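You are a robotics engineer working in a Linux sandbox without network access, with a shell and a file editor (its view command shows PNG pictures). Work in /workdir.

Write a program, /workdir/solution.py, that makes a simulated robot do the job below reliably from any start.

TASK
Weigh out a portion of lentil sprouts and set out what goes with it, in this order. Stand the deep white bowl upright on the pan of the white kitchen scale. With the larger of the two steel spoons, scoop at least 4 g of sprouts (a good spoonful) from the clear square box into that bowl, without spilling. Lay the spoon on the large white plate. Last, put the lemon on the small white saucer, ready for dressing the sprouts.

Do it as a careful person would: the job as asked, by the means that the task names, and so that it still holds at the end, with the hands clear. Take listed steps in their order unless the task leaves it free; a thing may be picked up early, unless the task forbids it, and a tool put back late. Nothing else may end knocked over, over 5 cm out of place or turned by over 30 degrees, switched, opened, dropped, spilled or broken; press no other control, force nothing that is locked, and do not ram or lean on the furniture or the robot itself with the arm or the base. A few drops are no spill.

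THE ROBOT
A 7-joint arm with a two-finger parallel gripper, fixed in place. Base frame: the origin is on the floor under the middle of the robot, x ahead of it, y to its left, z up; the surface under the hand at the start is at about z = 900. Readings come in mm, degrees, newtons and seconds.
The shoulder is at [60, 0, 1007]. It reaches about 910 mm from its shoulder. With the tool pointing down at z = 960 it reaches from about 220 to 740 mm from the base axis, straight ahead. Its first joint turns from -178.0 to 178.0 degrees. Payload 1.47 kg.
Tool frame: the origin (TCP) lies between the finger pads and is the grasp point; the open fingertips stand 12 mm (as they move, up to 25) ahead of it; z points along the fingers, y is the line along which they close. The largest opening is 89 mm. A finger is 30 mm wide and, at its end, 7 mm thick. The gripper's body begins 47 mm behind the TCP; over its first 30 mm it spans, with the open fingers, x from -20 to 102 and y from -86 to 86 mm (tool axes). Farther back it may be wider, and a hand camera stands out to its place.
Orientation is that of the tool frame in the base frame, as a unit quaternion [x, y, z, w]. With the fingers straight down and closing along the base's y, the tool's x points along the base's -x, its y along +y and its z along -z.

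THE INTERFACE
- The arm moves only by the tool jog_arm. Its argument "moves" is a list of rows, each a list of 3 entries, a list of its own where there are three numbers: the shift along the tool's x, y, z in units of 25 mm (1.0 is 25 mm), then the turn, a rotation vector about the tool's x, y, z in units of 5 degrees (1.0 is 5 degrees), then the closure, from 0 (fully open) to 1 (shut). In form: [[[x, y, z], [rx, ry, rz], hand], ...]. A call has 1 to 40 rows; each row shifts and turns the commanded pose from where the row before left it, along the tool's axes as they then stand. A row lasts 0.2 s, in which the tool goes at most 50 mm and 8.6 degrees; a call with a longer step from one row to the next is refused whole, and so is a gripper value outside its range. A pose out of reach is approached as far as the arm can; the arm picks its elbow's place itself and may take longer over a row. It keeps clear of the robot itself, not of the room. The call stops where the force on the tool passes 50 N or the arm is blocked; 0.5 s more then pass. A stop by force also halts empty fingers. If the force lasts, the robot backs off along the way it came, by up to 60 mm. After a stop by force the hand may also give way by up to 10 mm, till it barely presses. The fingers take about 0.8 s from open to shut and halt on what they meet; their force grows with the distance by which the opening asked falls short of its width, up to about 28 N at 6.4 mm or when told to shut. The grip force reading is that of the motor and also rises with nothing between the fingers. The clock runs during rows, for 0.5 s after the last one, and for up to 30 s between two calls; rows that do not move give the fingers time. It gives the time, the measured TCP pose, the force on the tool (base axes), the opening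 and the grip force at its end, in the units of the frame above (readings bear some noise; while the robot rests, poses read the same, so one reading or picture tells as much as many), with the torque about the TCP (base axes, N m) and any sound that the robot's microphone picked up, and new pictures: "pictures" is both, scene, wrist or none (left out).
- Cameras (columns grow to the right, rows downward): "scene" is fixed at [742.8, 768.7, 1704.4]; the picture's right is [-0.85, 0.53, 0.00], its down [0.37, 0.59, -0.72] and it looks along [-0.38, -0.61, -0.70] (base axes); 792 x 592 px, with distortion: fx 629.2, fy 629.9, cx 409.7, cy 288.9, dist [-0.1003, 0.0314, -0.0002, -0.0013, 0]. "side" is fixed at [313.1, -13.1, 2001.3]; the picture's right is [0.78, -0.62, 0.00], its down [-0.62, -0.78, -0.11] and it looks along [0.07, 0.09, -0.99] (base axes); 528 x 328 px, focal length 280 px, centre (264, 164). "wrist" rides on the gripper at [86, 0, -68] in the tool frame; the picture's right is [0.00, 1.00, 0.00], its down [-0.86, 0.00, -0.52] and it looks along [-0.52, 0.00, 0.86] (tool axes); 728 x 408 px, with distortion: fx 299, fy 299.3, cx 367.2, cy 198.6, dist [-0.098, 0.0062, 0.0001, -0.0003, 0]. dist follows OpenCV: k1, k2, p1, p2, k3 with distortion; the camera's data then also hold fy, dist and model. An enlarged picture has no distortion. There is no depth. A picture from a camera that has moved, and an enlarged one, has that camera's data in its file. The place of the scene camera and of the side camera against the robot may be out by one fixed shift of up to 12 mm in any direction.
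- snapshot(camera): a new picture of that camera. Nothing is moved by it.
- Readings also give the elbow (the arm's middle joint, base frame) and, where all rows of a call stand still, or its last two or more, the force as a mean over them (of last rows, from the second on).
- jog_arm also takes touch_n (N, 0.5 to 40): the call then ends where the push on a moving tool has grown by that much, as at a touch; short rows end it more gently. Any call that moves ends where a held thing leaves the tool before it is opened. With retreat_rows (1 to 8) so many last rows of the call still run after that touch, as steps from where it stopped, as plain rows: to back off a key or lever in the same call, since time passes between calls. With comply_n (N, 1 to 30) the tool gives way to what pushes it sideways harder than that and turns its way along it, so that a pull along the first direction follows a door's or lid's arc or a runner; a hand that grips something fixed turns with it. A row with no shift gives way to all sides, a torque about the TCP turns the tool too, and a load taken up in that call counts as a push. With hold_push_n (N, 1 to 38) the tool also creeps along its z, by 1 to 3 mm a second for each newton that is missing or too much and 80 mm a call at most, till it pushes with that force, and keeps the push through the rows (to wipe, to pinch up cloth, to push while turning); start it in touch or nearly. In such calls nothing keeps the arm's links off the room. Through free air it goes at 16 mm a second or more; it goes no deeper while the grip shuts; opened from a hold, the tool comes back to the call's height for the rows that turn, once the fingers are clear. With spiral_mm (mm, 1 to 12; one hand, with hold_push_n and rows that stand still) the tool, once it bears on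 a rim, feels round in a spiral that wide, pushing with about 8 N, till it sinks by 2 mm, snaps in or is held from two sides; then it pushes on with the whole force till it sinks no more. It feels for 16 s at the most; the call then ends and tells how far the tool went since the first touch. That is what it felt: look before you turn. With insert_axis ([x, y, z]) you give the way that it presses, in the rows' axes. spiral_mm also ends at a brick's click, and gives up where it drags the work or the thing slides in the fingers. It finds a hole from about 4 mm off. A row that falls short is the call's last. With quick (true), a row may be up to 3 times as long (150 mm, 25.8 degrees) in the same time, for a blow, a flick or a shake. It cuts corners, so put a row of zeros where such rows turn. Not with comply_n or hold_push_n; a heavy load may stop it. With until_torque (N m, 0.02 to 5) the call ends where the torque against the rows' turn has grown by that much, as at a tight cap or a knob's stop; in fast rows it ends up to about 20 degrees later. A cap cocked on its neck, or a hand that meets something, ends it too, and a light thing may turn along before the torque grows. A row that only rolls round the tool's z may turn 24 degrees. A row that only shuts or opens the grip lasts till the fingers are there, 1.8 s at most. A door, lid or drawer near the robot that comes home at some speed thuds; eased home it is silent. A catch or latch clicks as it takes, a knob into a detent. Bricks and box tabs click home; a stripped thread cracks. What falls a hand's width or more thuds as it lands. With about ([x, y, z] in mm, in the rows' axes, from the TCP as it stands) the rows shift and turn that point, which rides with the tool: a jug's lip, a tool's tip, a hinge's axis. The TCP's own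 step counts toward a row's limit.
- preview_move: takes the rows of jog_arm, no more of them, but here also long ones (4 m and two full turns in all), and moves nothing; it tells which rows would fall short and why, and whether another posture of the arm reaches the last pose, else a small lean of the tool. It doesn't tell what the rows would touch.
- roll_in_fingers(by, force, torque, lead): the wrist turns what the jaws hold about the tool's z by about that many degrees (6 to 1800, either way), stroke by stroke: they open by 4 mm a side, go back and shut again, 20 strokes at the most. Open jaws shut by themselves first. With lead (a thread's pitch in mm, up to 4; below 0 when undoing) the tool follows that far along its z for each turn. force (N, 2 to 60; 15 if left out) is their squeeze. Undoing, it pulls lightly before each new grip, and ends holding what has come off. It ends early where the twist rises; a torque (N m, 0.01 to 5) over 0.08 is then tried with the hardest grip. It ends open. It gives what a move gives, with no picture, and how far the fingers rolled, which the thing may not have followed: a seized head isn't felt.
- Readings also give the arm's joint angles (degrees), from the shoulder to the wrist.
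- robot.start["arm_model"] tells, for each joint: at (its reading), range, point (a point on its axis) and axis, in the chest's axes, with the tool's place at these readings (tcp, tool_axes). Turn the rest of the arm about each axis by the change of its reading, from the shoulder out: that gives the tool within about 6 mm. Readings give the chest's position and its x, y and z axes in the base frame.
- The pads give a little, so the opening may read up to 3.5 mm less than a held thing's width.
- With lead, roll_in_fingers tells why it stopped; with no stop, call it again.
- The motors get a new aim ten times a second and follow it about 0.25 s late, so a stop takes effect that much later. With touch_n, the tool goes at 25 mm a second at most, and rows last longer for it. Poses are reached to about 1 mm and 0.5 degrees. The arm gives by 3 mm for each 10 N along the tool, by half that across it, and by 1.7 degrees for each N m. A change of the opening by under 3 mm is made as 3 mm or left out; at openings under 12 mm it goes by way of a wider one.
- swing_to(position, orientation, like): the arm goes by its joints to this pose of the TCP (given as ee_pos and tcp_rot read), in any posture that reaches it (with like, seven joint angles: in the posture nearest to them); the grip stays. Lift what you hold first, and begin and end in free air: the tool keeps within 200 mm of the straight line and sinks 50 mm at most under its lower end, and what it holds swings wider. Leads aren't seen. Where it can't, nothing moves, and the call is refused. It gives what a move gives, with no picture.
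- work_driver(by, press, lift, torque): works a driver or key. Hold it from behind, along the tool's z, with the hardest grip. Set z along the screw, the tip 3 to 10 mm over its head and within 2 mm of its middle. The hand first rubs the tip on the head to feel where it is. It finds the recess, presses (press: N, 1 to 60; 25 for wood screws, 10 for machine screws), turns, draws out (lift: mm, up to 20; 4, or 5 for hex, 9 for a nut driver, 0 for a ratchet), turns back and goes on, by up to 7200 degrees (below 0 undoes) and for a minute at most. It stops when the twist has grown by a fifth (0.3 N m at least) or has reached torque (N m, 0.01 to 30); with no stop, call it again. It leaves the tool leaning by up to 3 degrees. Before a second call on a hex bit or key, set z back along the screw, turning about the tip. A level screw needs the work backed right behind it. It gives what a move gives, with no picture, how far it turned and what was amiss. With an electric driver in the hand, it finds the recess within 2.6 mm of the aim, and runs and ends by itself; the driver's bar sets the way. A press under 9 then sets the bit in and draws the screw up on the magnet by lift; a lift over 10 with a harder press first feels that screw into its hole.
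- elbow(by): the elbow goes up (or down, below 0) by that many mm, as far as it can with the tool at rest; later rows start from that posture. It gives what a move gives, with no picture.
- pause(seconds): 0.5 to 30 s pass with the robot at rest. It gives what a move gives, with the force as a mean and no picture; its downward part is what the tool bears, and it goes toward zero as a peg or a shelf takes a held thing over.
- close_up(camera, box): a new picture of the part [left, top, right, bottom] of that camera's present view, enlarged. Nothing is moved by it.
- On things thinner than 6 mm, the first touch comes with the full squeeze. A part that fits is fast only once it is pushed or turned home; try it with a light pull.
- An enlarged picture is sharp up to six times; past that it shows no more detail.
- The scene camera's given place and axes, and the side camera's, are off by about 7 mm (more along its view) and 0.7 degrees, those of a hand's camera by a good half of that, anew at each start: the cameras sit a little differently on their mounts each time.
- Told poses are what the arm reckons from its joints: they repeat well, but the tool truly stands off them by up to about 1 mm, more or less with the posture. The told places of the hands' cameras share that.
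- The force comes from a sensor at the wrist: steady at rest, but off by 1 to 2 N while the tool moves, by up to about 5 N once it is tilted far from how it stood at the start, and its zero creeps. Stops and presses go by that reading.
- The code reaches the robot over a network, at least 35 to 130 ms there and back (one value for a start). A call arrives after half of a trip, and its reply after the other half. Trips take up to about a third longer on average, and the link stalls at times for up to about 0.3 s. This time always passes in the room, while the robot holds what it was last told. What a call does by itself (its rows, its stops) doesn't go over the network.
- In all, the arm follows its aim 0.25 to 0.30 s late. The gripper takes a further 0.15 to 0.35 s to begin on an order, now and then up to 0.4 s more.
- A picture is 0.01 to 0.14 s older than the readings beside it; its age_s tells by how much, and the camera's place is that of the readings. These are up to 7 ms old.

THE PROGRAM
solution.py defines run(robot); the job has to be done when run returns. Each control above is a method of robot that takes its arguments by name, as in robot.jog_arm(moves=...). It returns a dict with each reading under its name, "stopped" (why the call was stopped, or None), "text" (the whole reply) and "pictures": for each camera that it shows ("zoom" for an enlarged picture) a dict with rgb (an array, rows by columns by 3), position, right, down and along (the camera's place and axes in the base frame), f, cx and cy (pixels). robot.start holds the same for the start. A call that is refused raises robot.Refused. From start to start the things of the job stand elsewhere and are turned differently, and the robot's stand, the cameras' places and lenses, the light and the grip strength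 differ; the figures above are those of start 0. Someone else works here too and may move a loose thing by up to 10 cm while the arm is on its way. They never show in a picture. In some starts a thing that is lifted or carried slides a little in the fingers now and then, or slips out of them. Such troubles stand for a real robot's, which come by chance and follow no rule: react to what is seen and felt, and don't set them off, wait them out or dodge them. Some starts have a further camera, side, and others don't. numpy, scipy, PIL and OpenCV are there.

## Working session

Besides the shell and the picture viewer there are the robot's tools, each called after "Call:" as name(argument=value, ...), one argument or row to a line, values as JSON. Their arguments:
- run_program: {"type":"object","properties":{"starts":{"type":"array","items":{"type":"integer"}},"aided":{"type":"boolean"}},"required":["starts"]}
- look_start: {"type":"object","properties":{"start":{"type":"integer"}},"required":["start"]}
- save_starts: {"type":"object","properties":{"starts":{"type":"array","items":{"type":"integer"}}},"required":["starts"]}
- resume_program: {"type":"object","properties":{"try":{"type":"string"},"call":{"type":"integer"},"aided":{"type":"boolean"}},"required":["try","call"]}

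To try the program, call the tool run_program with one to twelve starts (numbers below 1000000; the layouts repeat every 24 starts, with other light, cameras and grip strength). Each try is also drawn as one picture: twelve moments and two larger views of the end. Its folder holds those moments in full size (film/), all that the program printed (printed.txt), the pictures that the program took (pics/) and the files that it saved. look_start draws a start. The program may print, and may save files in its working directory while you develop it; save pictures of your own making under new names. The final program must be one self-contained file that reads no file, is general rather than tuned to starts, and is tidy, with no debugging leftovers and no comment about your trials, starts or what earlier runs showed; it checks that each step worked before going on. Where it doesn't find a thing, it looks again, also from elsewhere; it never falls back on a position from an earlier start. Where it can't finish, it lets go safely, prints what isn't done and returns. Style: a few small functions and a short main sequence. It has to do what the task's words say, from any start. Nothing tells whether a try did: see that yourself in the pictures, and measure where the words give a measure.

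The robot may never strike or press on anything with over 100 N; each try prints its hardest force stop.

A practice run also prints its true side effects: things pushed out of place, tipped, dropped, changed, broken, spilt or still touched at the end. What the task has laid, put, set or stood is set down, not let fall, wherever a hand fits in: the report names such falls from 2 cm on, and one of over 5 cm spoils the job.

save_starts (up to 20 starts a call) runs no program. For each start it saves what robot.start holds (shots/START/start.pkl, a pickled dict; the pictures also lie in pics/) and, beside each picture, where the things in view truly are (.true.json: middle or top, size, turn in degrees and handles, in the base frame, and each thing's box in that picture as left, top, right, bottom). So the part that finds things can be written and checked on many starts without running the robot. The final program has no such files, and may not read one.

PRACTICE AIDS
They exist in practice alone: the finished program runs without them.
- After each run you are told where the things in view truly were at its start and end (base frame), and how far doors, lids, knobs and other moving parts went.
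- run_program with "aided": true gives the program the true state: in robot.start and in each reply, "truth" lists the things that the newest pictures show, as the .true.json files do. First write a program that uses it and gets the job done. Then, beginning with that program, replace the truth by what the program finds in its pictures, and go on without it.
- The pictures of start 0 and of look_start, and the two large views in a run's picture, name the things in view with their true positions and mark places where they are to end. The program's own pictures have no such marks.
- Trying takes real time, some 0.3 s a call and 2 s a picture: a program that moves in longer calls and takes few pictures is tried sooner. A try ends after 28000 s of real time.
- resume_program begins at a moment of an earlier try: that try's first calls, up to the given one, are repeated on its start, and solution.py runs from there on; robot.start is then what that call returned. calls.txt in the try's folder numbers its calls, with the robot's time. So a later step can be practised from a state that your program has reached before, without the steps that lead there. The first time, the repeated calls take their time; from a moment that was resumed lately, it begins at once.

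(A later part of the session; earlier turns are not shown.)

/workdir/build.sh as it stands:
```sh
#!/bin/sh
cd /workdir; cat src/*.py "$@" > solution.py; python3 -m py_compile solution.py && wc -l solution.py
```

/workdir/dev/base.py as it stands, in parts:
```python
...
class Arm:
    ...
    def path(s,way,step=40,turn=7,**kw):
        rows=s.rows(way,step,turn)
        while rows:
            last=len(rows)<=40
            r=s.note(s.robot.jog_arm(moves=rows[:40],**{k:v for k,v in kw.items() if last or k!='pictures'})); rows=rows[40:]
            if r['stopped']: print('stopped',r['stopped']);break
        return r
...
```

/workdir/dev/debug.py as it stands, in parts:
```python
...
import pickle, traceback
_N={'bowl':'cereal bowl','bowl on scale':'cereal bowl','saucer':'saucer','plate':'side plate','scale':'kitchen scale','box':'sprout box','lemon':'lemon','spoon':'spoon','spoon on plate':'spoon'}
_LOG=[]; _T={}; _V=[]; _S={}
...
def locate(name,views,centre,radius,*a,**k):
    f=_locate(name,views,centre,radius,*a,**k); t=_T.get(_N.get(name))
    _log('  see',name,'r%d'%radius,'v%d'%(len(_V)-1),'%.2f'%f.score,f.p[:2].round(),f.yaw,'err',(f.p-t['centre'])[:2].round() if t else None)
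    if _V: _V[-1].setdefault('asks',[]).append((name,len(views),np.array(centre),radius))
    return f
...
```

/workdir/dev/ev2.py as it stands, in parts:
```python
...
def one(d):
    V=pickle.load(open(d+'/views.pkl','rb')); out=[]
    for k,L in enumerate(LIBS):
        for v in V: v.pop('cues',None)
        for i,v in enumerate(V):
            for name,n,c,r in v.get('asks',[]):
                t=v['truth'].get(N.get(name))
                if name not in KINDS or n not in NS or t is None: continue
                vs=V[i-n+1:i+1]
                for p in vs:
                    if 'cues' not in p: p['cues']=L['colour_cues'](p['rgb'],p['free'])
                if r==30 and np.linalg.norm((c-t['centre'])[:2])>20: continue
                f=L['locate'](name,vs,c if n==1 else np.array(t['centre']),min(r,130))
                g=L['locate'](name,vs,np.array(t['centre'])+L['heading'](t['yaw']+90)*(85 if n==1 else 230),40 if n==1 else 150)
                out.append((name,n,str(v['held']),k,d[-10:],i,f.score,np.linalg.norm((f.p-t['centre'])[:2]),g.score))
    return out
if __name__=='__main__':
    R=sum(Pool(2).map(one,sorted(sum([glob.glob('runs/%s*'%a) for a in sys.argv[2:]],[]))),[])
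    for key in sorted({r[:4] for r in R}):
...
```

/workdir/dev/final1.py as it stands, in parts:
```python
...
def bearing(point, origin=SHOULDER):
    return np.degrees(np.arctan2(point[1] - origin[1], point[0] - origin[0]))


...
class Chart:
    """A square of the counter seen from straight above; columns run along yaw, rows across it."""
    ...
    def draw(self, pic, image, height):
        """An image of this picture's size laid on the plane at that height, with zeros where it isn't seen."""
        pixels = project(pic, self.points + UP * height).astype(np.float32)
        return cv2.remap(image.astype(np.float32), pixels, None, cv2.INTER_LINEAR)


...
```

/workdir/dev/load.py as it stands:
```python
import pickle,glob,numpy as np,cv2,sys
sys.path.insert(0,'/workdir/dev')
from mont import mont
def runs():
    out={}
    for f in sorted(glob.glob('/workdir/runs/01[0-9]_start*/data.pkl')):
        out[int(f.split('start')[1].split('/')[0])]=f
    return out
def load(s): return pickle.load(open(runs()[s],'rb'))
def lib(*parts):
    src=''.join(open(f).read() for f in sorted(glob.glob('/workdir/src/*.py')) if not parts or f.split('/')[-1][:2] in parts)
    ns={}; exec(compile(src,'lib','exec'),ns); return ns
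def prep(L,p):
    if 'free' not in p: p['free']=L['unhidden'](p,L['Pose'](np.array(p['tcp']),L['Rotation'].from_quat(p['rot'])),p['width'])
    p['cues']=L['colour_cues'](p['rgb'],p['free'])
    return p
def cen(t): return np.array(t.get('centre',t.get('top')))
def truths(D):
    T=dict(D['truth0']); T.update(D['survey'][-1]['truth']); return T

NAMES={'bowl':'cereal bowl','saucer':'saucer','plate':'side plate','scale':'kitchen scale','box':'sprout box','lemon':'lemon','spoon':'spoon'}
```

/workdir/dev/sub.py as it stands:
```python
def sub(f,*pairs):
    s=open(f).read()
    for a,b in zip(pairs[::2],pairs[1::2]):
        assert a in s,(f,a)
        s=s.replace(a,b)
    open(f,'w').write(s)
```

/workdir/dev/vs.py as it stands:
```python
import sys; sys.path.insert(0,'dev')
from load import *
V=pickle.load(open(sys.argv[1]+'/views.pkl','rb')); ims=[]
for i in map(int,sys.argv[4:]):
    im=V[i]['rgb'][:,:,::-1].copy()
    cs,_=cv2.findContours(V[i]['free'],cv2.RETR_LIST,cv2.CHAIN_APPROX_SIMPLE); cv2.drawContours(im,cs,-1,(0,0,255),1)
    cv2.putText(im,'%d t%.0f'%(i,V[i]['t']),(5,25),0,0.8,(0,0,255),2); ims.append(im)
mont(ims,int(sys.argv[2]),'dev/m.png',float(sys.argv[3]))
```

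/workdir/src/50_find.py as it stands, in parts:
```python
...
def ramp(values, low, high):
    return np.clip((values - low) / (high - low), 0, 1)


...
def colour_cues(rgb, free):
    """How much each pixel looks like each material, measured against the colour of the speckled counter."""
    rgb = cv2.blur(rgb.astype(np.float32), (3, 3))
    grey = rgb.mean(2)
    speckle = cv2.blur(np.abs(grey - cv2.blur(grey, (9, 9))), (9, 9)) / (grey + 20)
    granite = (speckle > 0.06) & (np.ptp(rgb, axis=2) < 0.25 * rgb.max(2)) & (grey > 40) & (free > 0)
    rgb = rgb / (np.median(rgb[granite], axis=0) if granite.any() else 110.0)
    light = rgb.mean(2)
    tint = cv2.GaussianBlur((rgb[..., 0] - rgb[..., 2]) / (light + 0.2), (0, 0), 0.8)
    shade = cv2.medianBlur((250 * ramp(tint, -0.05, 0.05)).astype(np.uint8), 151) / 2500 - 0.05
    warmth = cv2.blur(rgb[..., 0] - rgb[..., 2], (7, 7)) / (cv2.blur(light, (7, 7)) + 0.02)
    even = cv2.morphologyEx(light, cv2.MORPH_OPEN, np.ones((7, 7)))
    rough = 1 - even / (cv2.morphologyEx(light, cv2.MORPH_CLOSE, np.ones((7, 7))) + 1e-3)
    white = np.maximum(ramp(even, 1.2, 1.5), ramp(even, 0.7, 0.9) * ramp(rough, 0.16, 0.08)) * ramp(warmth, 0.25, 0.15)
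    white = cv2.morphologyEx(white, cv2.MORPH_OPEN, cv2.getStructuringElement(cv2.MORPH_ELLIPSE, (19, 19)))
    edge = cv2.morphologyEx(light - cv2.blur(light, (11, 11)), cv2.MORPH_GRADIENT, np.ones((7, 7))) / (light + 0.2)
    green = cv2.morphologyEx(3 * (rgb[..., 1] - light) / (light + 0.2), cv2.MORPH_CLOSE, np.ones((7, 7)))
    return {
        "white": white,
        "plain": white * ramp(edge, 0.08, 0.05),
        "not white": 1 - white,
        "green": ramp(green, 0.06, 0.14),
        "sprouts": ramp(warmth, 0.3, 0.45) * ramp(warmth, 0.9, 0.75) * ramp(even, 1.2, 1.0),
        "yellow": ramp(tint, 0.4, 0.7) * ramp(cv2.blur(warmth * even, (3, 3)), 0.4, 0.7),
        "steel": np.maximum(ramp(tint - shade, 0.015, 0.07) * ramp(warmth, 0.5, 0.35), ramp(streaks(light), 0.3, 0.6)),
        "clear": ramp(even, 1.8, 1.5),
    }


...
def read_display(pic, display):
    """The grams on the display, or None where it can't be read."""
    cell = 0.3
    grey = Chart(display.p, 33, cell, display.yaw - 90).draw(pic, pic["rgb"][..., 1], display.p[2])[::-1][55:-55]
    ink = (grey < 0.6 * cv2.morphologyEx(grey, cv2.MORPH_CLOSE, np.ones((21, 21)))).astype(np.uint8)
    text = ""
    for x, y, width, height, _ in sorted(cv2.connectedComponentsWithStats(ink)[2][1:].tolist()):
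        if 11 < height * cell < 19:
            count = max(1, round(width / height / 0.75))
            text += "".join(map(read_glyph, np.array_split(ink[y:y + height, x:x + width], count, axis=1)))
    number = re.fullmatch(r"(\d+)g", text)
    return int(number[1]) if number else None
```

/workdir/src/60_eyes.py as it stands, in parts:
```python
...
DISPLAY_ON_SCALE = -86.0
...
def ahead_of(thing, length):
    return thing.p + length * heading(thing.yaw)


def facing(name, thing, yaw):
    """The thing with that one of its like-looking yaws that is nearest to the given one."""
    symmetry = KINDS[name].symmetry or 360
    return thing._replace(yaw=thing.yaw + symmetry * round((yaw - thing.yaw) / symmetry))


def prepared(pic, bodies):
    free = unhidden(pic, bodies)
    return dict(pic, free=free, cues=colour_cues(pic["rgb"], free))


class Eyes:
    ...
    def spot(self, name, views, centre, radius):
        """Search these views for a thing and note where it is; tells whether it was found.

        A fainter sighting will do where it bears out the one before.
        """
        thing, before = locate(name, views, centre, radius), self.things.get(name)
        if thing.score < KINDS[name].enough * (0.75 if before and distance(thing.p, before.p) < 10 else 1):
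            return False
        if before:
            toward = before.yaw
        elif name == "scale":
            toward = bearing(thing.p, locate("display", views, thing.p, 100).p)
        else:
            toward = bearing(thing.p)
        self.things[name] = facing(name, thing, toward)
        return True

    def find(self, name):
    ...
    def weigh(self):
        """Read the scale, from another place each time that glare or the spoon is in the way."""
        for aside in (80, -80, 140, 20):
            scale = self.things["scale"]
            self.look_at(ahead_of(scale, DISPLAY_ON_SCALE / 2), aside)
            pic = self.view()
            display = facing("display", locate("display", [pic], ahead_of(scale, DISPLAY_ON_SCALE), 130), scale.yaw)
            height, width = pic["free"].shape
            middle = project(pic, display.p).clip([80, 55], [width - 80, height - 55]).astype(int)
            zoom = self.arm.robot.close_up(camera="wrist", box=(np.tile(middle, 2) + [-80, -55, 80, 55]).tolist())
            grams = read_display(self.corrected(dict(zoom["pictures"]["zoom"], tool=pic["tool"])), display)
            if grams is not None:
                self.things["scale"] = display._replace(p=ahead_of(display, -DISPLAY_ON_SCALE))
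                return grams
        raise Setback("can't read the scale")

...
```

```bash
cd /workdir && python3 - <<'E'
import sys; sys.path.insert(0,'dev')
from sub import sub
sub('src/60_eyes.py','''        if before:
            toward = before.yaw
        elif name == "scale":
            toward = bearing(thing.p, locate("display", views, thing.p, 100).p)
        else:
            toward = bearing(thing.p)
        self.things[name] = facing(name, thing, toward)
        return True
''','''        thing = facing(name, thing, before.yaw if before else bearing(thing.p))
        if name == "scale" and not before:
            thing = facing(name, thing, bearing(thing.p, display_of(thing, views, 200).p))
        self.things[name] = thing
        return True
''','''def prepared(pic, bodies):''','''def display_of(scale, views, radius):
    """The display as seen, or where it belongs on the scale if its colour is washed out."""
    expected = scale._replace(p=ahead_of(scale, DISPLAY_ON_SCALE))
    seen = facing("display", locate("display", views, expected.p, radius), scale.yaw)
    return seen if seen.score > KINDS["display"].enough else expected


def prepared(pic, bodies):''','''            display = facing("display", locate("display", [pic], ahead_of(scale, DISPLAY_ON_SCALE), 130), scale.yaw)
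''','''            display = display_of(scale, [pic], 130)
''')
E
cat > dev/lenient.py <<'E'
for _k in ('box','spoon'): KINDS[_k]=KINDS[_k]._replace(enough=0.25)
E
./build.sh dev/debug.py dev/lenient.py
cat > dev/ev3.py <<'E'
"""re-expose logged views: usage ev3.py variants.py levels runs..."""
import sys,time; sys.path.insert(0,'/workdir/dev')
from load import *
from multiprocessing import Pool
cv2.setNumThreads(1)
src=''.join(open(f).read() for f in sorted(glob.glob('/workdir/src/*.py')))
exec(open(sys.argv[1]).read()); LEVELS=[int(x) for x in sys.argv[2].split(',')]
LIBS=[]
for var in VARIANTS:
    s=src
    for a,b in zip(var[::2],var[1::2]):
        assert a in s,a
        s=s.replace(a,b)
    ns={}; exec(compile(s,'lib','exec'),ns); LIBS.append(ns)
N=dict(NAMES); N.update({'bowl on scale':'cereal bowl','spoon on plate':'spoon','display':'kitchen scale'})
def level(v):
    rgb=cv2.blur(v['rgb'].astype(np.float32),(3,3)); grey=rgb.mean(2)
    sp = cv2.blur(np.abs(grey - cv2.blur(grey, (9, 9))), (9, 9)) / (grey + 20)
    return np.median(grey[(sp > 0.06) & (np.ptp(rgb, axis=2) < 0.25 * rgb.max(2)) & (grey > 40)&(v['free']>0)])
def expose(v,g): return dict(v,rgb=np.clip(v['rgb']*g,0,255).astype(np.uint8))
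def one(d):
    V0=pickle.load(open(d+'/views.pkl','rb'))[:34]; out=[]; base=np.median([level(v) for v in V0[:8]])
    for lv in LEVELS:
      g=lv/base if lv else 1.0
      for k,L in enumerate(LIBS):
        V=[expose(v,g) for v in V0]
        for i,v in enumerate(V):
            for name,n,c,r in v.get('asks',[]):
                t=v['truth'].get(N.get(name))
                if name not in KINDS or n not in NS or t is None: continue
                tc=np.array(t['centre'])+(-86*L['heading'](t['yaw']+90) if name=='display' else 0)
                if r==30 and np.linalg.norm((c-tc)[:2])>20: continue
                vs=V[i-n+1:i+1]
                for p in vs:
                    if 'cues' not in p: p['cues']=L['colour_cues'](p['rgb'],p['free'])
                f=L['locate'](name,vs,c if n==1 else tc,min(r,130) if n==1 else WIDE)
                out.append((name,n,lv,k,d[-10:],i,f.score,np.linalg.norm((f.p-tc)[:2])))
            if 'zoom' in v and 'read' in KINDS:
                z,dd,r=v['zoom']; t=v['truth']['kitchen scale']; got=[]
                for dx,dy,da in ((0,0,0),(6,4,2),(-6,4,-2),(6,-4,-2),(-6,-4,2)):
                    got.append(L['read_display'](expose(z,g),L['Thing'](dd[0]+dx*L['heading'](dd[1]+90)+dy*L['heading'](dd[1]),dd[1]+da,0)))
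                out.append(('read',1,lv,k,d[-10:],i,np.mean([x==r for x in got]),sum(x not in (r,None) for x in got)))
    return out
if __name__=='__main__':
    R=sum(Pool(2).map(one,sorted(sum([glob.glob('runs/%s*'%a) for a in sys.argv[3:]],[])),1),[])
    for key in sorted({r[:4] for r in R}):
        S=[r for r in R if r[:4]==key]; w=min(S,key=lambda r:r[6]); e=max(S,key=lambda r:r[7])
        print(*key,'n',len(S),'score',np.percentile([r[6] for r in S],[0,10,50]).round(2),*w[4:6],'err',np.percentile([r[7] for r in S],[50,90,100]).round(),*e[4:6],'%.2f'%e[6])
E
cat > dev/v5.py <<'E'
KINDS=['bowl','bowl on scale','saucer','plate','scale','display','box','lemon','spoon','spoon on plate','read']; NS=(1,8); WIDE=200
VARIANTS=[[]]
E
time python3 dev/ev3.py dev/v5.py 65,165,195 025_start10 025_start99 025_start11[0-4]
```

```text
929 solution.py
bowl 1 65 0 n 20 score [0.51 0.62 0.68] 5_start111 9 err [2. 5. 5.] 5_start108 9 0.56
bowl 1 165 0 n 20 score [0.49 0.63 0.73] 5_start111 9 err [3. 5. 7.] 5_start108 9 0.58
bowl 1 195 0 n 20 score [0.5  0.65 0.73] 5_start111 9 err [3. 5. 7.] 5_start108 9 0.60
bowl 8 65 0 n 8 score [0.76 0.77 0.81] 5_start112 7 err [2. 2. 2.] 5_start113 7 0.78
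bowl 8 165 0 n 8 score [0.77 0.78 0.82] 25_start99 7 err [2. 2. 2.] 5_start113 7 0.78
bowl 8 195 0 n 8 score [0.75 0.77 0.81] 25_start99 7 err [2. 2. 2.] 5_start113 7 0.77
bowl on scale 1 65 0 n 24 score [0.5  0.57 0.66] 5_start111 19 err [4. 6. 6.] 5_start113 13 0.62
bowl on scale 1 165 0 n 24 score [0.51 0.57 0.7 ] 5_start112 13 err [3. 5. 6.] 5_start109 13 0.59
bowl on scale 1 195 0 n 24 score [0.5  0.57 0.72] 5_start112 13 err [3. 5. 5.] 5_start110 19 0.72
box 1 65 0 n 16 score [0.48 0.51 0.68] 5_start111 17 err [4. 6. 6.] 5_start110 17 0.49
box 1 165 0 n 16 score [0.46 0.5  0.65] 5_start111 17 err [3. 6. 6.] 5_start110 17 0.49
box 1 195 0 n 16 score [0.43 0.46 0.55] 5_start111 17 err [3. 6. 7.] 5_start110 17 0.46
box 8 65 0 n 8 score [0.51 0.6  0.69] 5_start108 7 err [4. 5. 6.] 5_start108 7 0.51
box 8 165 0 n 8 score [0.5  0.58 0.66] 5_start108 7 err [4. 6. 6.] 5_start108 7 0.50
box 8 195 0 n 8 score [0.47 0.53 0.6 ] 5_start108 7 err [4. 6. 6.] 5_start112 7 0.61
display 1 65 0 n 16 score [0.81 0.81 0.85] 5_start111 12 err [3. 3. 4.] 5_start114 15 0.89
display 1 165 0 n 16 score [0.57 0.6  0.75] 5_start108 12 err [2. 3. 4.] 5_start114 15 0.63
display 1 195 0 n 16 score [0.32 0.33 0.36] 5_start112 12 err [6. 8. 8.] 5_start109 12 0.35
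display 8 65 0 n 8 score [0.7  0.73 0.79] 5_start113 7 err [2. 3. 3.] 5_start108 7 0.83
display 8 165 0 n 8 score [0.34 0.4  0.49] 5_start113 7 err [  3. 192. 194.] 25_start99 7 0.44
display 8 195 0 n 8 score [0.31 0.33 0.37] 5_start112 7 err [193. 199. 204.] 5_start109 7 0.39
lemon 1 65 0 n 21 score [0.81 0.84 0.87] 25_start99 31 err [4. 5. 8.] 5_start113 28 0.84
lemon 1 165 0 n 21 score [0.79 0.81 0.87] 25_start99 31 err [4. 5. 8.] 5_start113 28 0.84
lemon 1 195 0 n 21 score [0.7  0.75 0.85] 5_start111 30 err [4. 5. 8.] 5_start113 28 0.81
lemon 8 65 0 n 8 score [0.77 0.79 0.84] 5_start112 7 err [2. 4. 4.] 5_start110 7 0.86
lemon 8 165 0 n 8 score [0.76 0.78 0.82] 5_start112 7 err [3. 4. 5.] 5_start110 7 0.84
lemon 8 195 0 n 8 score [0.76 0.76 0.79] 5_start109 7 err [3. 4. 4.] 5_start110 7 0.80
plate 1 65 0 n 18 score [0.64 0.73 0.8 ] 5_start111 24 err [2. 3. 3.] 5_start113 21 0.92
plate 1 165 0 n 18 score [0.63 0.71 0.8 ] 5_start111 24 err [2. 3. 3.] 5_start113 21 0.92
plate 1 195 0 n 18 score [0.62 0.67 0.77] 5_start111 24 err [2. 3. 3.] 5_start113 21 0.91
plate 8 65 0 n 8 score [0.76 0.77 0.79] 5_start110 7 err [2. 3. 3.] 5_start108 7 0.77
plate 8 165 0 n 8 score [0.74 0.76 0.79] 5_start110 7 err [2. 3. 3.] 5_start108 7 0.76
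plate 8 195 0 n 8 score [0.72 0.73 0.77] 5_start110 7 err [2. 3. 3.] 5_start108 7 0.74
read 1 65 0 n 16 score [0.6 0.6 1. ] 5_start110 20 err [0. 0. 0.] 5_start108 12 1.00
read 1 165 0 n 16 score [0.6 0.6 1. ] 5_start110 20 err [0. 0. 0.] 5_start108 12 1.00
read 1 195 0 n 16 score [0.6 0.6 1. ] 5_start110 20 err [0. 0. 0.] 5_start108 12 1.00
saucer 1 65 0 n 14 score [0.65 0.67 0.74] 5_start113 26 err [2. 3. 3.] 25_start99 29 0.83
saucer 1 165 0 n 14 score [0.65 0.67 0.73] 5_start113 26 err [2. 3. 3.] 25_start99 29 0.82
saucer 1 195 0 n 14 score [0.64 0.66 0.72] 5_start113 26 err [2. 3. 3.] 25_start99 29 0.81
saucer 8 65 0 n 8 score [0.82 0.82 0.87] 5_start108 7 err [4. 7. 8.] 25_start99 7 0.87
saucer 8 165 0 n 8 score [0.8  0.81 0.86] 5_start108 7 err [4. 7. 8.] 25_start99 7 0.87
saucer 8 195 0 n 8 score [0.75 0.78 0.85] 5_start108 7 err [4. 7. 8.] 25_start99 7 0.86
scale 1 65 0 n 16 score [0.66 0.69 0.85] 5_start109 11 err [3. 4. 6.] 5_start112 11 0.81
scale 1 165 0 n 16 score [0.63 0.66 0.83] 5_start110 10 err [3. 4. 5.] 5_start114 14 0.83
scale 1 195 0 n 16 score [0.6  0.63 0.83] 5_start110 10 err [3. 4. 5.] 5_start114 14 0.83
scale 8 65 0 n 8 score [0.68 0.71 0.73] 5_start111 7 err [3. 4. 4.] 25_start99 7 0.75
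scale 8 165 0 n 8 score [0.7  0.72 0.75] 5_start111 7 err [4. 4. 5.] 25_start99 7 0.77
scale 8 195 0 n 8 score [0.71 0.73 0.76] 5_start111 7 err [4. 4. 5.] 25_start99 7 0.78
spoon 1 65 0 n 20 score [0.56 0.63 0.7 ] 25_start99 17 err [3. 4. 5.] 5_start111 15 0.70
spoon 1 165 0 n 20 score [0.54 0.58 0.65] 25_start99 17 err [3. 4. 5.] 5_start111 15 0.66
spoon 1 195 0 n 20 score [0.45 0.58 0.62] 25_start99 17 err [3. 4. 5.] 5_start111 15 0.65
spoon 8 65 0 n 9 score [0.51 0.58 0.66] 25_start99 7 err [3. 3. 3.] 5_start109 7 0.60
spoon 8 165 0 n 9 score [0.47 0.55 0.63] 25_start99 7 err [3. 4. 4.] 5_start109 23 0.56
spoon 8 195 0 n 9 score [0.39 0.47 0.54] 25_start99 7 err [3. 4. 4.] 5_start109 23 0.53
spoon on plate 1 65 0 n 8 score [0.58 0.63 0.69] 5_start112 26 err [4. 6. 8.] 5_start112 26 0.58
spoon on plate 1 165 0 n 8 score [0.56 0.62 0.67] 5_start112 26 err [4. 6. 6.] 5_start112 26 0.56
spoon on plate 1 195 0 n 8 score [0.51 0.59 0.64] 5_start112 26 err [3. 5. 6.] 5_start112 26 0.51
real	2m23.032s
user	4m32.360s
sys	0m2.496s
```

Call:
run_program(
  starts=[148],
  aided=true,
)

```text
start 148: the program ran to its end; ended at 906 s after 662 calls; force stops 0; side effects: spoon was dropped, not set down; spoon was let fall 5 cm into its place; picture: runs/029_start148/film.png
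truly, at the start (base frame, mm): cereal bowl middle [419.0, 184.0, 934.0], turned 136.0 degrees; kitchen scale pan top [583.0, 397.0, 918.0], turned -45.0 degrees; spoon middle [194.0, 371.0, 909.0], turned -148.0 degrees; sprout box middle [367.0, 509.0, 933.0], turned -45.0 degrees; side plate middle [22.0, 537.0, 910.0], turned 138.0 degrees; lemon middle [330.0, 320.0, 928.0], turned -120.0 degrees; saucer middle [197.0, 684.0, 909.0], turned -149.0 degrees; kitchen scale tare button middle [549.0, 284.0, 919.0], slid to -0.0 (shut 0.0, open 2.0); kitchen scale middle [570.0, 384.0, 909.0], turned -45.0 degrees
truly, at the end (base frame, mm): cereal bowl middle [585.0, 398.0, 952.0], turned -33.0 degrees; kitchen scale pan top [583.0, 397.0, 918.0], turned -45.0 degrees; spoon middle [241.0, 431.0, 909.0], turned 173.0 degrees; sprout box middle [367.0, 509.0, 933.0], turned -45.0 degrees; side plate middle [22.0, 537.0, 910.0], turned 138.0 degrees; lemon middle [330.0, 320.0, 928.0], turned -120.0 degrees; saucer middle [197.0, 684.0, 909.0], turned -149.0 degrees; kitchen scale middle [570.0, 384.0, 909.0], turned -45.0 degrees
truly, parts that move: kitchen scale tare button slides from 0 (shut) to 2 (open) mm: -0 at the start, -0 to -0 on the way, -0 at the end; kettle switch turns from 0 (shut) to 14 (open) degrees: 0 at the start, 0 to 0 on the way, 0 at the end; dial turns from 0 (shut) to 355 (open) degrees: 0 at the start, 0 to 0 on the way, 0 at the end; kettle lid turns from 0 (shut) to 82 (open) degrees: -0 at the start, -0 to -0 on the way, -0 at the end; left bowl cupboard door turns from 0 (shut) to 108 (open) degrees: 0 at the start, 0 to 0 on the way, 0 at the end
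Setback: can't read the scale
Setback: can't read the scale
Setback: can't read the scale
Setback: can't read the scale
Setback: can't read the scale
Setback: can't read the scale
Setback: the spoon slipped out of the fingers
Setback: the spoon slipped out of the fingers
Not done: sprouts in the bowl, spoon on the plate, lemon on the saucer
```

```bash
cd /workdir && f=runs/029_start148/log.txt; grep -E "see (display|scale)|read " $f | head -24 | cut -c1-100; grep -E "see (box|spoon)" $f | cut -c1-70 | head -16; grep -E "in hand spoon|SETBACK|MOVED spoon" $f | cut -c1-100 | uniq | tail -42
```

```text
  see scale r680 v7 0.78 [570. 381.] 45 err [-0. -3.]
  see display r200 v7 0.45 [328. 337.] 112 err None
  see scale r130 v10 0.87 [570. 385.] 45 err [-0.  1.]
  see scale r30 v11 0.87 [570. 385.] 45 err [-0.  1.]
  see display r130 v12 0.54 [429. 307.] 121 err None
  read None
  see display r130 v13 0.56 [463. 261.] 131 err None
  read None
  see display r130 v14 0.52 [394. 357.] 121 err None
  read None
  see display r130 v15 0.55 [465. 261.] 121 err None
  read None
SETBACK can't read the scale
  see scale r130 v35 0.87 [570. 384.] 45 err [-0.  0.]
  see scale r30 v36 0.87 [570. 385.] 45 err [-0.  1.]
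  see display r130 v37 0.55 [429. 308.] 122 err None
  read None
  see display r130 v38 0.55 [462. 261.] 132 err None
  read None
  see display r130 v39 0.54 [395. 356.] 122 err None
  read None
  see display r130 v40 0.57 [402. 342.] 131 err None
  read None
SETBACK can't read the scale
  see spoon r680 v7 0.43 [196. 372.] 213 err [2. 1.]
  see box r680 v7 0.34 [369. 508.] 45 err [ 2. -1.]
  see spoon r130 v66 0.59 [196. 372.] 213 err [2. 1.]
  see spoon r30 v67 0.56 [196. 372.] 213 err [2. 1.]
  see box r130 v68 0.43 [364. 507.] 45 err [-3. -2.]
  see box r30 v69 0.45 [369. 509.] 42 err [2. 0.]
  see spoon r680 v83 0.47 [198. 373.] 214 err [1. 0.]
  see spoon r130 v84 0.60 [198. 373.] 214 err [1. 0.]
  see spoon r30 v85 0.57 [200. 375.] 213 err [3. 2.]
  see box r130 v86 0.50 [365. 507.] 46 err [-2. -2.]
  see box r30 v87 0.48 [370. 509.] 41 err [3. 0.]
  see spoon r680 v101 0.53 [202. 374.] 214 err [ 2. -1.]
  see spoon r130 v102 0.55 [201. 374.] 214 err [ 1. -1.]
  see spoon r30 v103 0.58 [202. 375.] 214 err [2. 0.]
  see box r130 v104 0.41 [365. 507.] 46 err [-2. -2.]
  see box r30 v105 0.46 [374. 509.] 34 err [7. 0.]
  in hand spoon off [ 0. -0. -0.] tilt 43 w 6.7
  in hand spoon off [ 1. -0. -0.] tilt 2 w 6.7
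  in hand spoon off [ 1.  0. -1.] tilt 5 w 6.7
  in hand spoon off [ 1.  0. -0.] tilt 6 w 6.7
  in hand spoon off [ 1.  0. -0.] tilt 7 w 6.7
  in hand spoon off [-0. -0.  0.] tilt 11 w 6.7
  in hand spoon off [ 0. -0. -1.] tilt 11 w 6.7
SETBACK can't read the scale
  MOVED spoon [449.0, 312.0, 1077.0] 36.0 -> [197.0, 373.0, 909.0] -147.0 tilt 0
  in hand spoon off [ 1. -0. -0.] tilt 0 w 6.7
  in hand spoon off [ 0. -1. -0.] tilt 38 w 6.7
  in hand spoon off [ 0. -0. -1.] tilt 2 w 6.7
  in hand spoon off [ 0.  0. -0.] tilt 2 w 6.7
  in hand spoon off [ 1. -0. -1.] tilt 3 w 6.7
  in hand spoon off [-0.  0.  0.] tilt 4 w 6.7
  in hand spoon off [-0. -0.  0.] tilt 5 w 6.7
  in hand spoon off [-1. -0. -0.] tilt 5 w 6.7
SETBACK can't read the scale
  MOVED spoon [448.0, 312.0, 1078.0] 36.0 -> [200.0, 375.0, 909.0] -146.0 tilt 0
  in hand spoon off [ 0. -0.  0.] tilt 3 w 6.7
  in hand spoon off [ 0. -0. -0.] tilt 40 w 6.7
  in hand spoon off [ 1. -0. -0.] tilt 2 w 6.7
  in hand spoon off [ 1. -0. -0.] tilt 4 w 6.7
  in hand spoon off [ 0. -0. -0.] tilt 6 w 6.7
  in hand spoon off [ 0. -1.  0.] tilt 6 w 6.7
  in hand spoon off [-0. -0. -0.] tilt 6 w 6.7
  in hand spoon off [ 0. -1. -0.] tilt 6 w 6.7
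SETBACK can't read the scale
  MOVED spoon [448.0, 312.0, 1078.0] 36.0 -> [202.0, 376.0, 909.0] -146.0 tilt 0
  in hand spoon off [ 1.  0. -0.] tilt 4 w 6.7
  in hand spoon off [ 1.  0. -0.] tilt 42 w 6.7
  in hand spoon off [ 1. -1. -0.] tilt 2 w 6.7
  in hand spoon off [ 1. -0. -0.] tilt 4 w 6.7
  in hand spoon off [ 1. -0.  0.] tilt 10 w 6.7
  in hand spoon off [ 2. -0.  0.] tilt 10 w 6.7
  in hand spoon off [ 1. -0.  0.] tilt 10 w 6.7
  in hand spoon off [0. 0. 0.] tilt 10 w 6.7
SETBACK can't read the scale
  MOVED spoon [449.0, 313.0, 1079.0] 36.0 -> [204.0, 377.0, 909.0] -147.0 tilt 0
SETBACK the spoon slipped out of the fingers
  MOVED spoon [204.0, 377.0, 909.0] -147.0 -> [242.0, 417.0, 909.0] -176.0 tilt 17
SETBACK the spoon slipped out of the fingers
```

```bash
cd /workdir && f=runs/029_start148/log.txt; grep -B7 -A1 "SETBACK the spoon slipped" $f | cut -c1-150; n=$(grep -B7 "SETBACK the spoon slipped" $f | grep -o "r30 v[0-9]*" | sed 's/r30 v//' | tr '\n' ' '); python3 dev/vs.py runs/029_start148 3 0.6 103 $n
```

```text
840.0 [  68  412 1037  146  -30    0] [  79   10  -21   93   16  105 -156] F [0.4, -0.1, -0.3] w 34.1   
843.7 [ 68 413 965 146 -30   0] [  82   12  -24  103   16   94 -159] F [0.3, -0.2, -0.3] w 34.1   touch
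  see spoon r30 v139 0.70 [206. 378.] 213 err [2. 1.]
847.9 [ 69 400 930 145 -30   0] [  82   11  -22  110   16   88 -160] F [0.4, -0.1, -0.2] w 34.1   touch
849.4 [ 69 400 930 145 -30   0] [  82   11  -22  110   16   88 -160] F [0.4, 0.0, -0.2] w 6.7   
850.9 [ 69 400 951 145 -30   0] [  82   10  -22  108   16   91 -159] F [0.3, 0.0, -0.9] w 6.7 spoon  
852.2 [  69  400 1030  145  -30    0] [  80    7  -21   98   15  102 -155] F [0.2, -0.2, -0.6] w 6.0 spoon  
SETBACK the spoon slipped out of the fingers
852.9 [  69  401 1030  143  -30    0] [  80    7  -21   98   16  102 -154] F [0.4, -0.1, -0.4] w 0.0  stopped in row 1: the held thing left the tool; 
--
  see spoon r130 v148 0.51 [244. 417.] 183 err [2. 0.]
892.5 [  66  457 1039  117  -22    0] [  70    6  -14   98   18   90 -130] F [0.2, -0.1, -0.3] w 34.3   
896.1 [ 66 458 966 117 -22   0] [  70    8  -13  108   20   79 -133] F [0.2, 0.1, -0.1] w 34.3   touch
  see spoon r30 v149 0.38 [244. 417.] 183 err [2. 0.]
900.1 [ 67 453 931 116 -22   0] [  76    8  -18  113   21   73 -134] F [0.0, -0.1, -0.2] w 34.3   touch
901.5 [ 67 452 931 116 -22   0] [  75    8  -18  113   21   73 -135] F [0.2, -0.1, -0.2] w 6.7   
903.0 [ 67 452 951 116 -22   0] [  75    7  -18  111   21   76 -134] F [0.1, -0.1, -0.7] w 6.7 spoon  
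SETBACK the spoon slipped out of the fingers
904.4 [  67  453 1031  116  -22   -1] [  74    4  -17  101   19   88 -130] F [0.2, -0.1, 0.3] w 0.0  stopped in row 3: the held thing left the tool; t
```

View /workdir/dev/m.png

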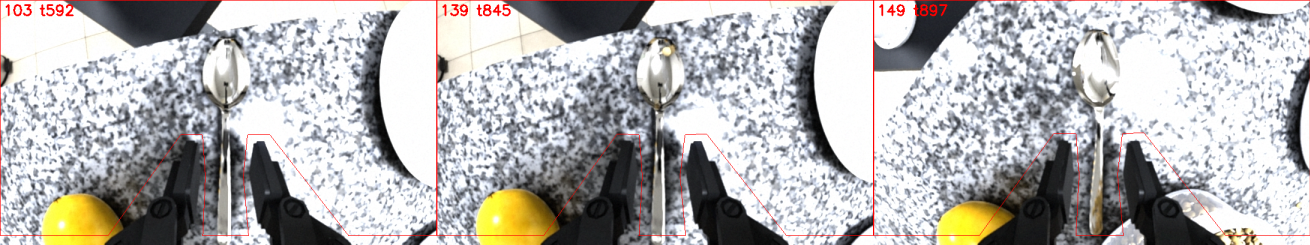

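```bash
cd /workdir && python3 - <<'E'
import sys; sys.path.insert(0,'dev')
from sub import sub
sub('src/50_find.py','''    green = cv2.morphologyEx(3 * (rgb[..., 1] - light) / (light + 0.2), cv2.MORPH_CLOSE, np.ones((7, 7)))
''','''    green = (rgb[..., 1] - np.maximum(rgb[..., 0], rgb[..., 2])) / (light + 0.2)
''','''"green": ramp(green, 0.06, 0.14),''','''"green": ramp(cv2.morphologyEx(green, cv2.MORPH_CLOSE, np.ones((7, 7))), 0.02, 0.05),''',
'''    grey = Chart(display.p, 33, cell, display.yaw - 90).draw(pic, pic["rgb"][..., 1], display.p[2])[::-1][55:-55]
''','''    grey = Chart(display.p, 41, cell, display.yaw - 90).draw(pic, pic["rgb"][..., 1], display.p[2])[::-1][65:-65]
''','''        if 11 < height * cell < 19:
''','''        whole = min(x, y, ink.shape[1] - x - width, ink.shape[0] - y - height) > 0
        if whole and 11 < height * cell < 19:
''')
E
cat > dev/v5.py <<'E'
KINDS=['display','box','read']; NS=(1,8); WIDE=200
S='ramp(warmth, 0.3, 0.45) * ramp(warmth, 0.9, 0.75) * ramp(even, 1.2, 1.0)'
VARIANTS=[[S,'ramp(warmth, 0.2, 0.35) * ramp(warmth, 0.9, 0.75) * ramp(rough, 0.15, 0.3)'],
[S,'ramp(warmth, 0.15, 0.3) * ramp(warmth, 0.9, 0.75) * ramp(rough, 0.15, 0.3)','0.02, 0.05),','0.01, 0.04),']]
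E
time python3 dev/ev3.py dev/v5.py 0,165,195 025_start10 025_start99 025_start11[0-6] 024_start9[78]; python3 dev/ev3.py dev/v5.py 0 029
```

```text
box 1 0 0 n 24 score [0.36 0.47 0.6 ] 5_start116 20 err [4. 6. 7.] 5_start115 17 0.56
box 1 0 1 n 24 score [0.36 0.47 0.61] 5_start116 20 err [4. 5. 7.] 5_start115 17 0.57
box 1 165 0 n 24 score [0.35 0.46 0.6 ] 5_start116 20 err [4. 5. 7.] 5_start115 17 0.54
box 1 165 1 n 24 score [0.36 0.47 0.6 ] 5_start116 20 err [3. 6. 7.] 5_start115 17 0.56
box 1 195 0 n 24 score [0.33 0.43 0.56] 5_start116 20 err [4. 6. 7.] 24_start97 16 0.57
box 1 195 1 n 24 score [0.34 0.45 0.59] 5_start116 20 err [4. 6. 6.] 5_start115 17 0.53
box 8 0 0 n 12 score [0.47 0.49 0.63] 5_start108 7 err [4. 5. 8.] 5_start115 7 0.59
box 8 0 1 n 12 score [0.48 0.49 0.63] 5_start108 7 err [3. 5. 8.] 5_start115 7 0.60
box 8 165 0 n 12 score [0.48 0.49 0.63] 24_start98 7 err [4. 6. 8.] 5_start115 7 0.59
box 8 165 1 n 12 score [0.48 0.5  0.63] 5_start108 7 err [3. 6. 8.] 5_start115 7 0.59
box 8 195 0 n 12 score [0.45 0.46 0.6 ] 24_start98 7 err [4. 6. 8.] 5_start115 7 0.56
box 8 195 1 n 12 score [0.47 0.47 0.61] 24_start98 7 err [4. 6. 8.] 5_start115 7 0.58
display 1 0 0 n 24 score [0.74 0.81 0.84] 24_start98 12 err [3. 4. 7.] 5_start115 20 0.90
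display 1 0 1 n 24 score [0.81 0.84 0.88] 24_start98 12 err [2. 5. 5.] 5_start115 12 0.88
display 1 165 0 n 24 score [0.53 0.62 0.75] 5_start115 20 err [3. 5. 7.] 5_start115 20 0.53
display 1 165 1 n 24 score [0.58 0.68 0.77] 5_start115 20 err [2. 5. 6.] 5_start115 20 0.58
display 1 195 0 n 24 score [0.32 0.34 0.38] 24_start98 12 err [ 6.  9. 13.] 5_start115 20 0.42
display 1 195 1 n 24 score [0.34 0.36 0.41] 24_start98 12 err [ 5.  8. 13.] 5_start115 20 0.45
display 8 0 0 n 12 score [0.72 0.74 0.78] 5_start113 7 err [3. 4. 5.] 5_start115 7 0.82
display 8 0 1 n 12 score [0.78 0.8  0.83] 5_start113 7 err [3. 4. 5.] 5_start115 7 0.87
display 8 165 0 n 12 score [0.29 0.32 0.53] 5_start113 7 err [  3.   5. 191.] 25_start99 7 0.40
display 8 165 1 n 12 score [0.35 0.36 0.59] 5_start113 7 err [  3.   5. 191.] 25_start99 7 0.42
display 8 195 0 n 12 score [0.15 0.17 0.23] 5_start113 7 err [ 17.  27. 189.] 25_start99 7 0.34
display 8 195 1 n 12 score [0.16 0.18 0.25] 5_start113 7 err [ 17.  26. 189.] 25_start99 7 0.39
read 1 0 0 n 24 score [0.6 0.6 1. ] 24_start97 12 err [0. 0. 0.] 24_start97 12 0.60
read 1 0 1 n 24 score [0.6 0.6 1. ] 24_start97 12 err [0. 0. 0.] 24_start97 12 0.60
read 1 165 0 n 24 score [0.6 0.6 1. ] 24_start97 12 err [0. 0. 0.] 24_start97 12 0.60
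read 1 165 1 n 24 score [0.6 0.6 1. ] 24_start97 12 err [0. 0. 0.] 24_start97 12 0.60
read 1 195 0 n 24 score [0.6  0.86 1.  ] 5_start110 12 err [0. 0. 0.] 24_start97 12 0.80
read 1 195 1 n 24 score [0.6  0.86 1.  ] 5_start110 12 err [0. 0. 0.] 24_start97 12 0.80
box 8 0 0 n 1 score [0.36 0.36 0.36] 9_start148 7 err [5. 5. 5.] 9_start148 7 0.36
box 8 0 1 n 1 score [0.38 0.38 0.38] 9_start148 7 err [4. 4. 4.] 9_start148 7 0.38
display 1 0 0 n 4 score [0.27 0.35 0.55] 9_start148 14 err [77. 81. 82.] 9_start148 12 0.54
display 1 0 1 n 4 score [0.26 0.26 0.29] 9_start148 15 err [ 8. 57. 77.] 9_start148 13 0.56
display 8 0 0 n 1 score [0.13 0.13 0.13] 9_start148 7 err [24. 24. 24.] 9_start148 7 0.13
display 8 0 1 n 1 score [0.18 0.18 0.18] 9_start148 7 err [15. 15. 15.] 9_start148 7 0.18
read 1 0 0 n 4 score [1. 1. 1.] 9_start148 12 err [0. 0. 0.] 9_start148 12 1.00
read 1 0 1 n 4 score [1. 1. 1.] 9_start148 12 err [0. 0. 0.] 9_start148 12 1.00
real	2m0.340s
user	3m49.661s
sys	0m1.784s
```

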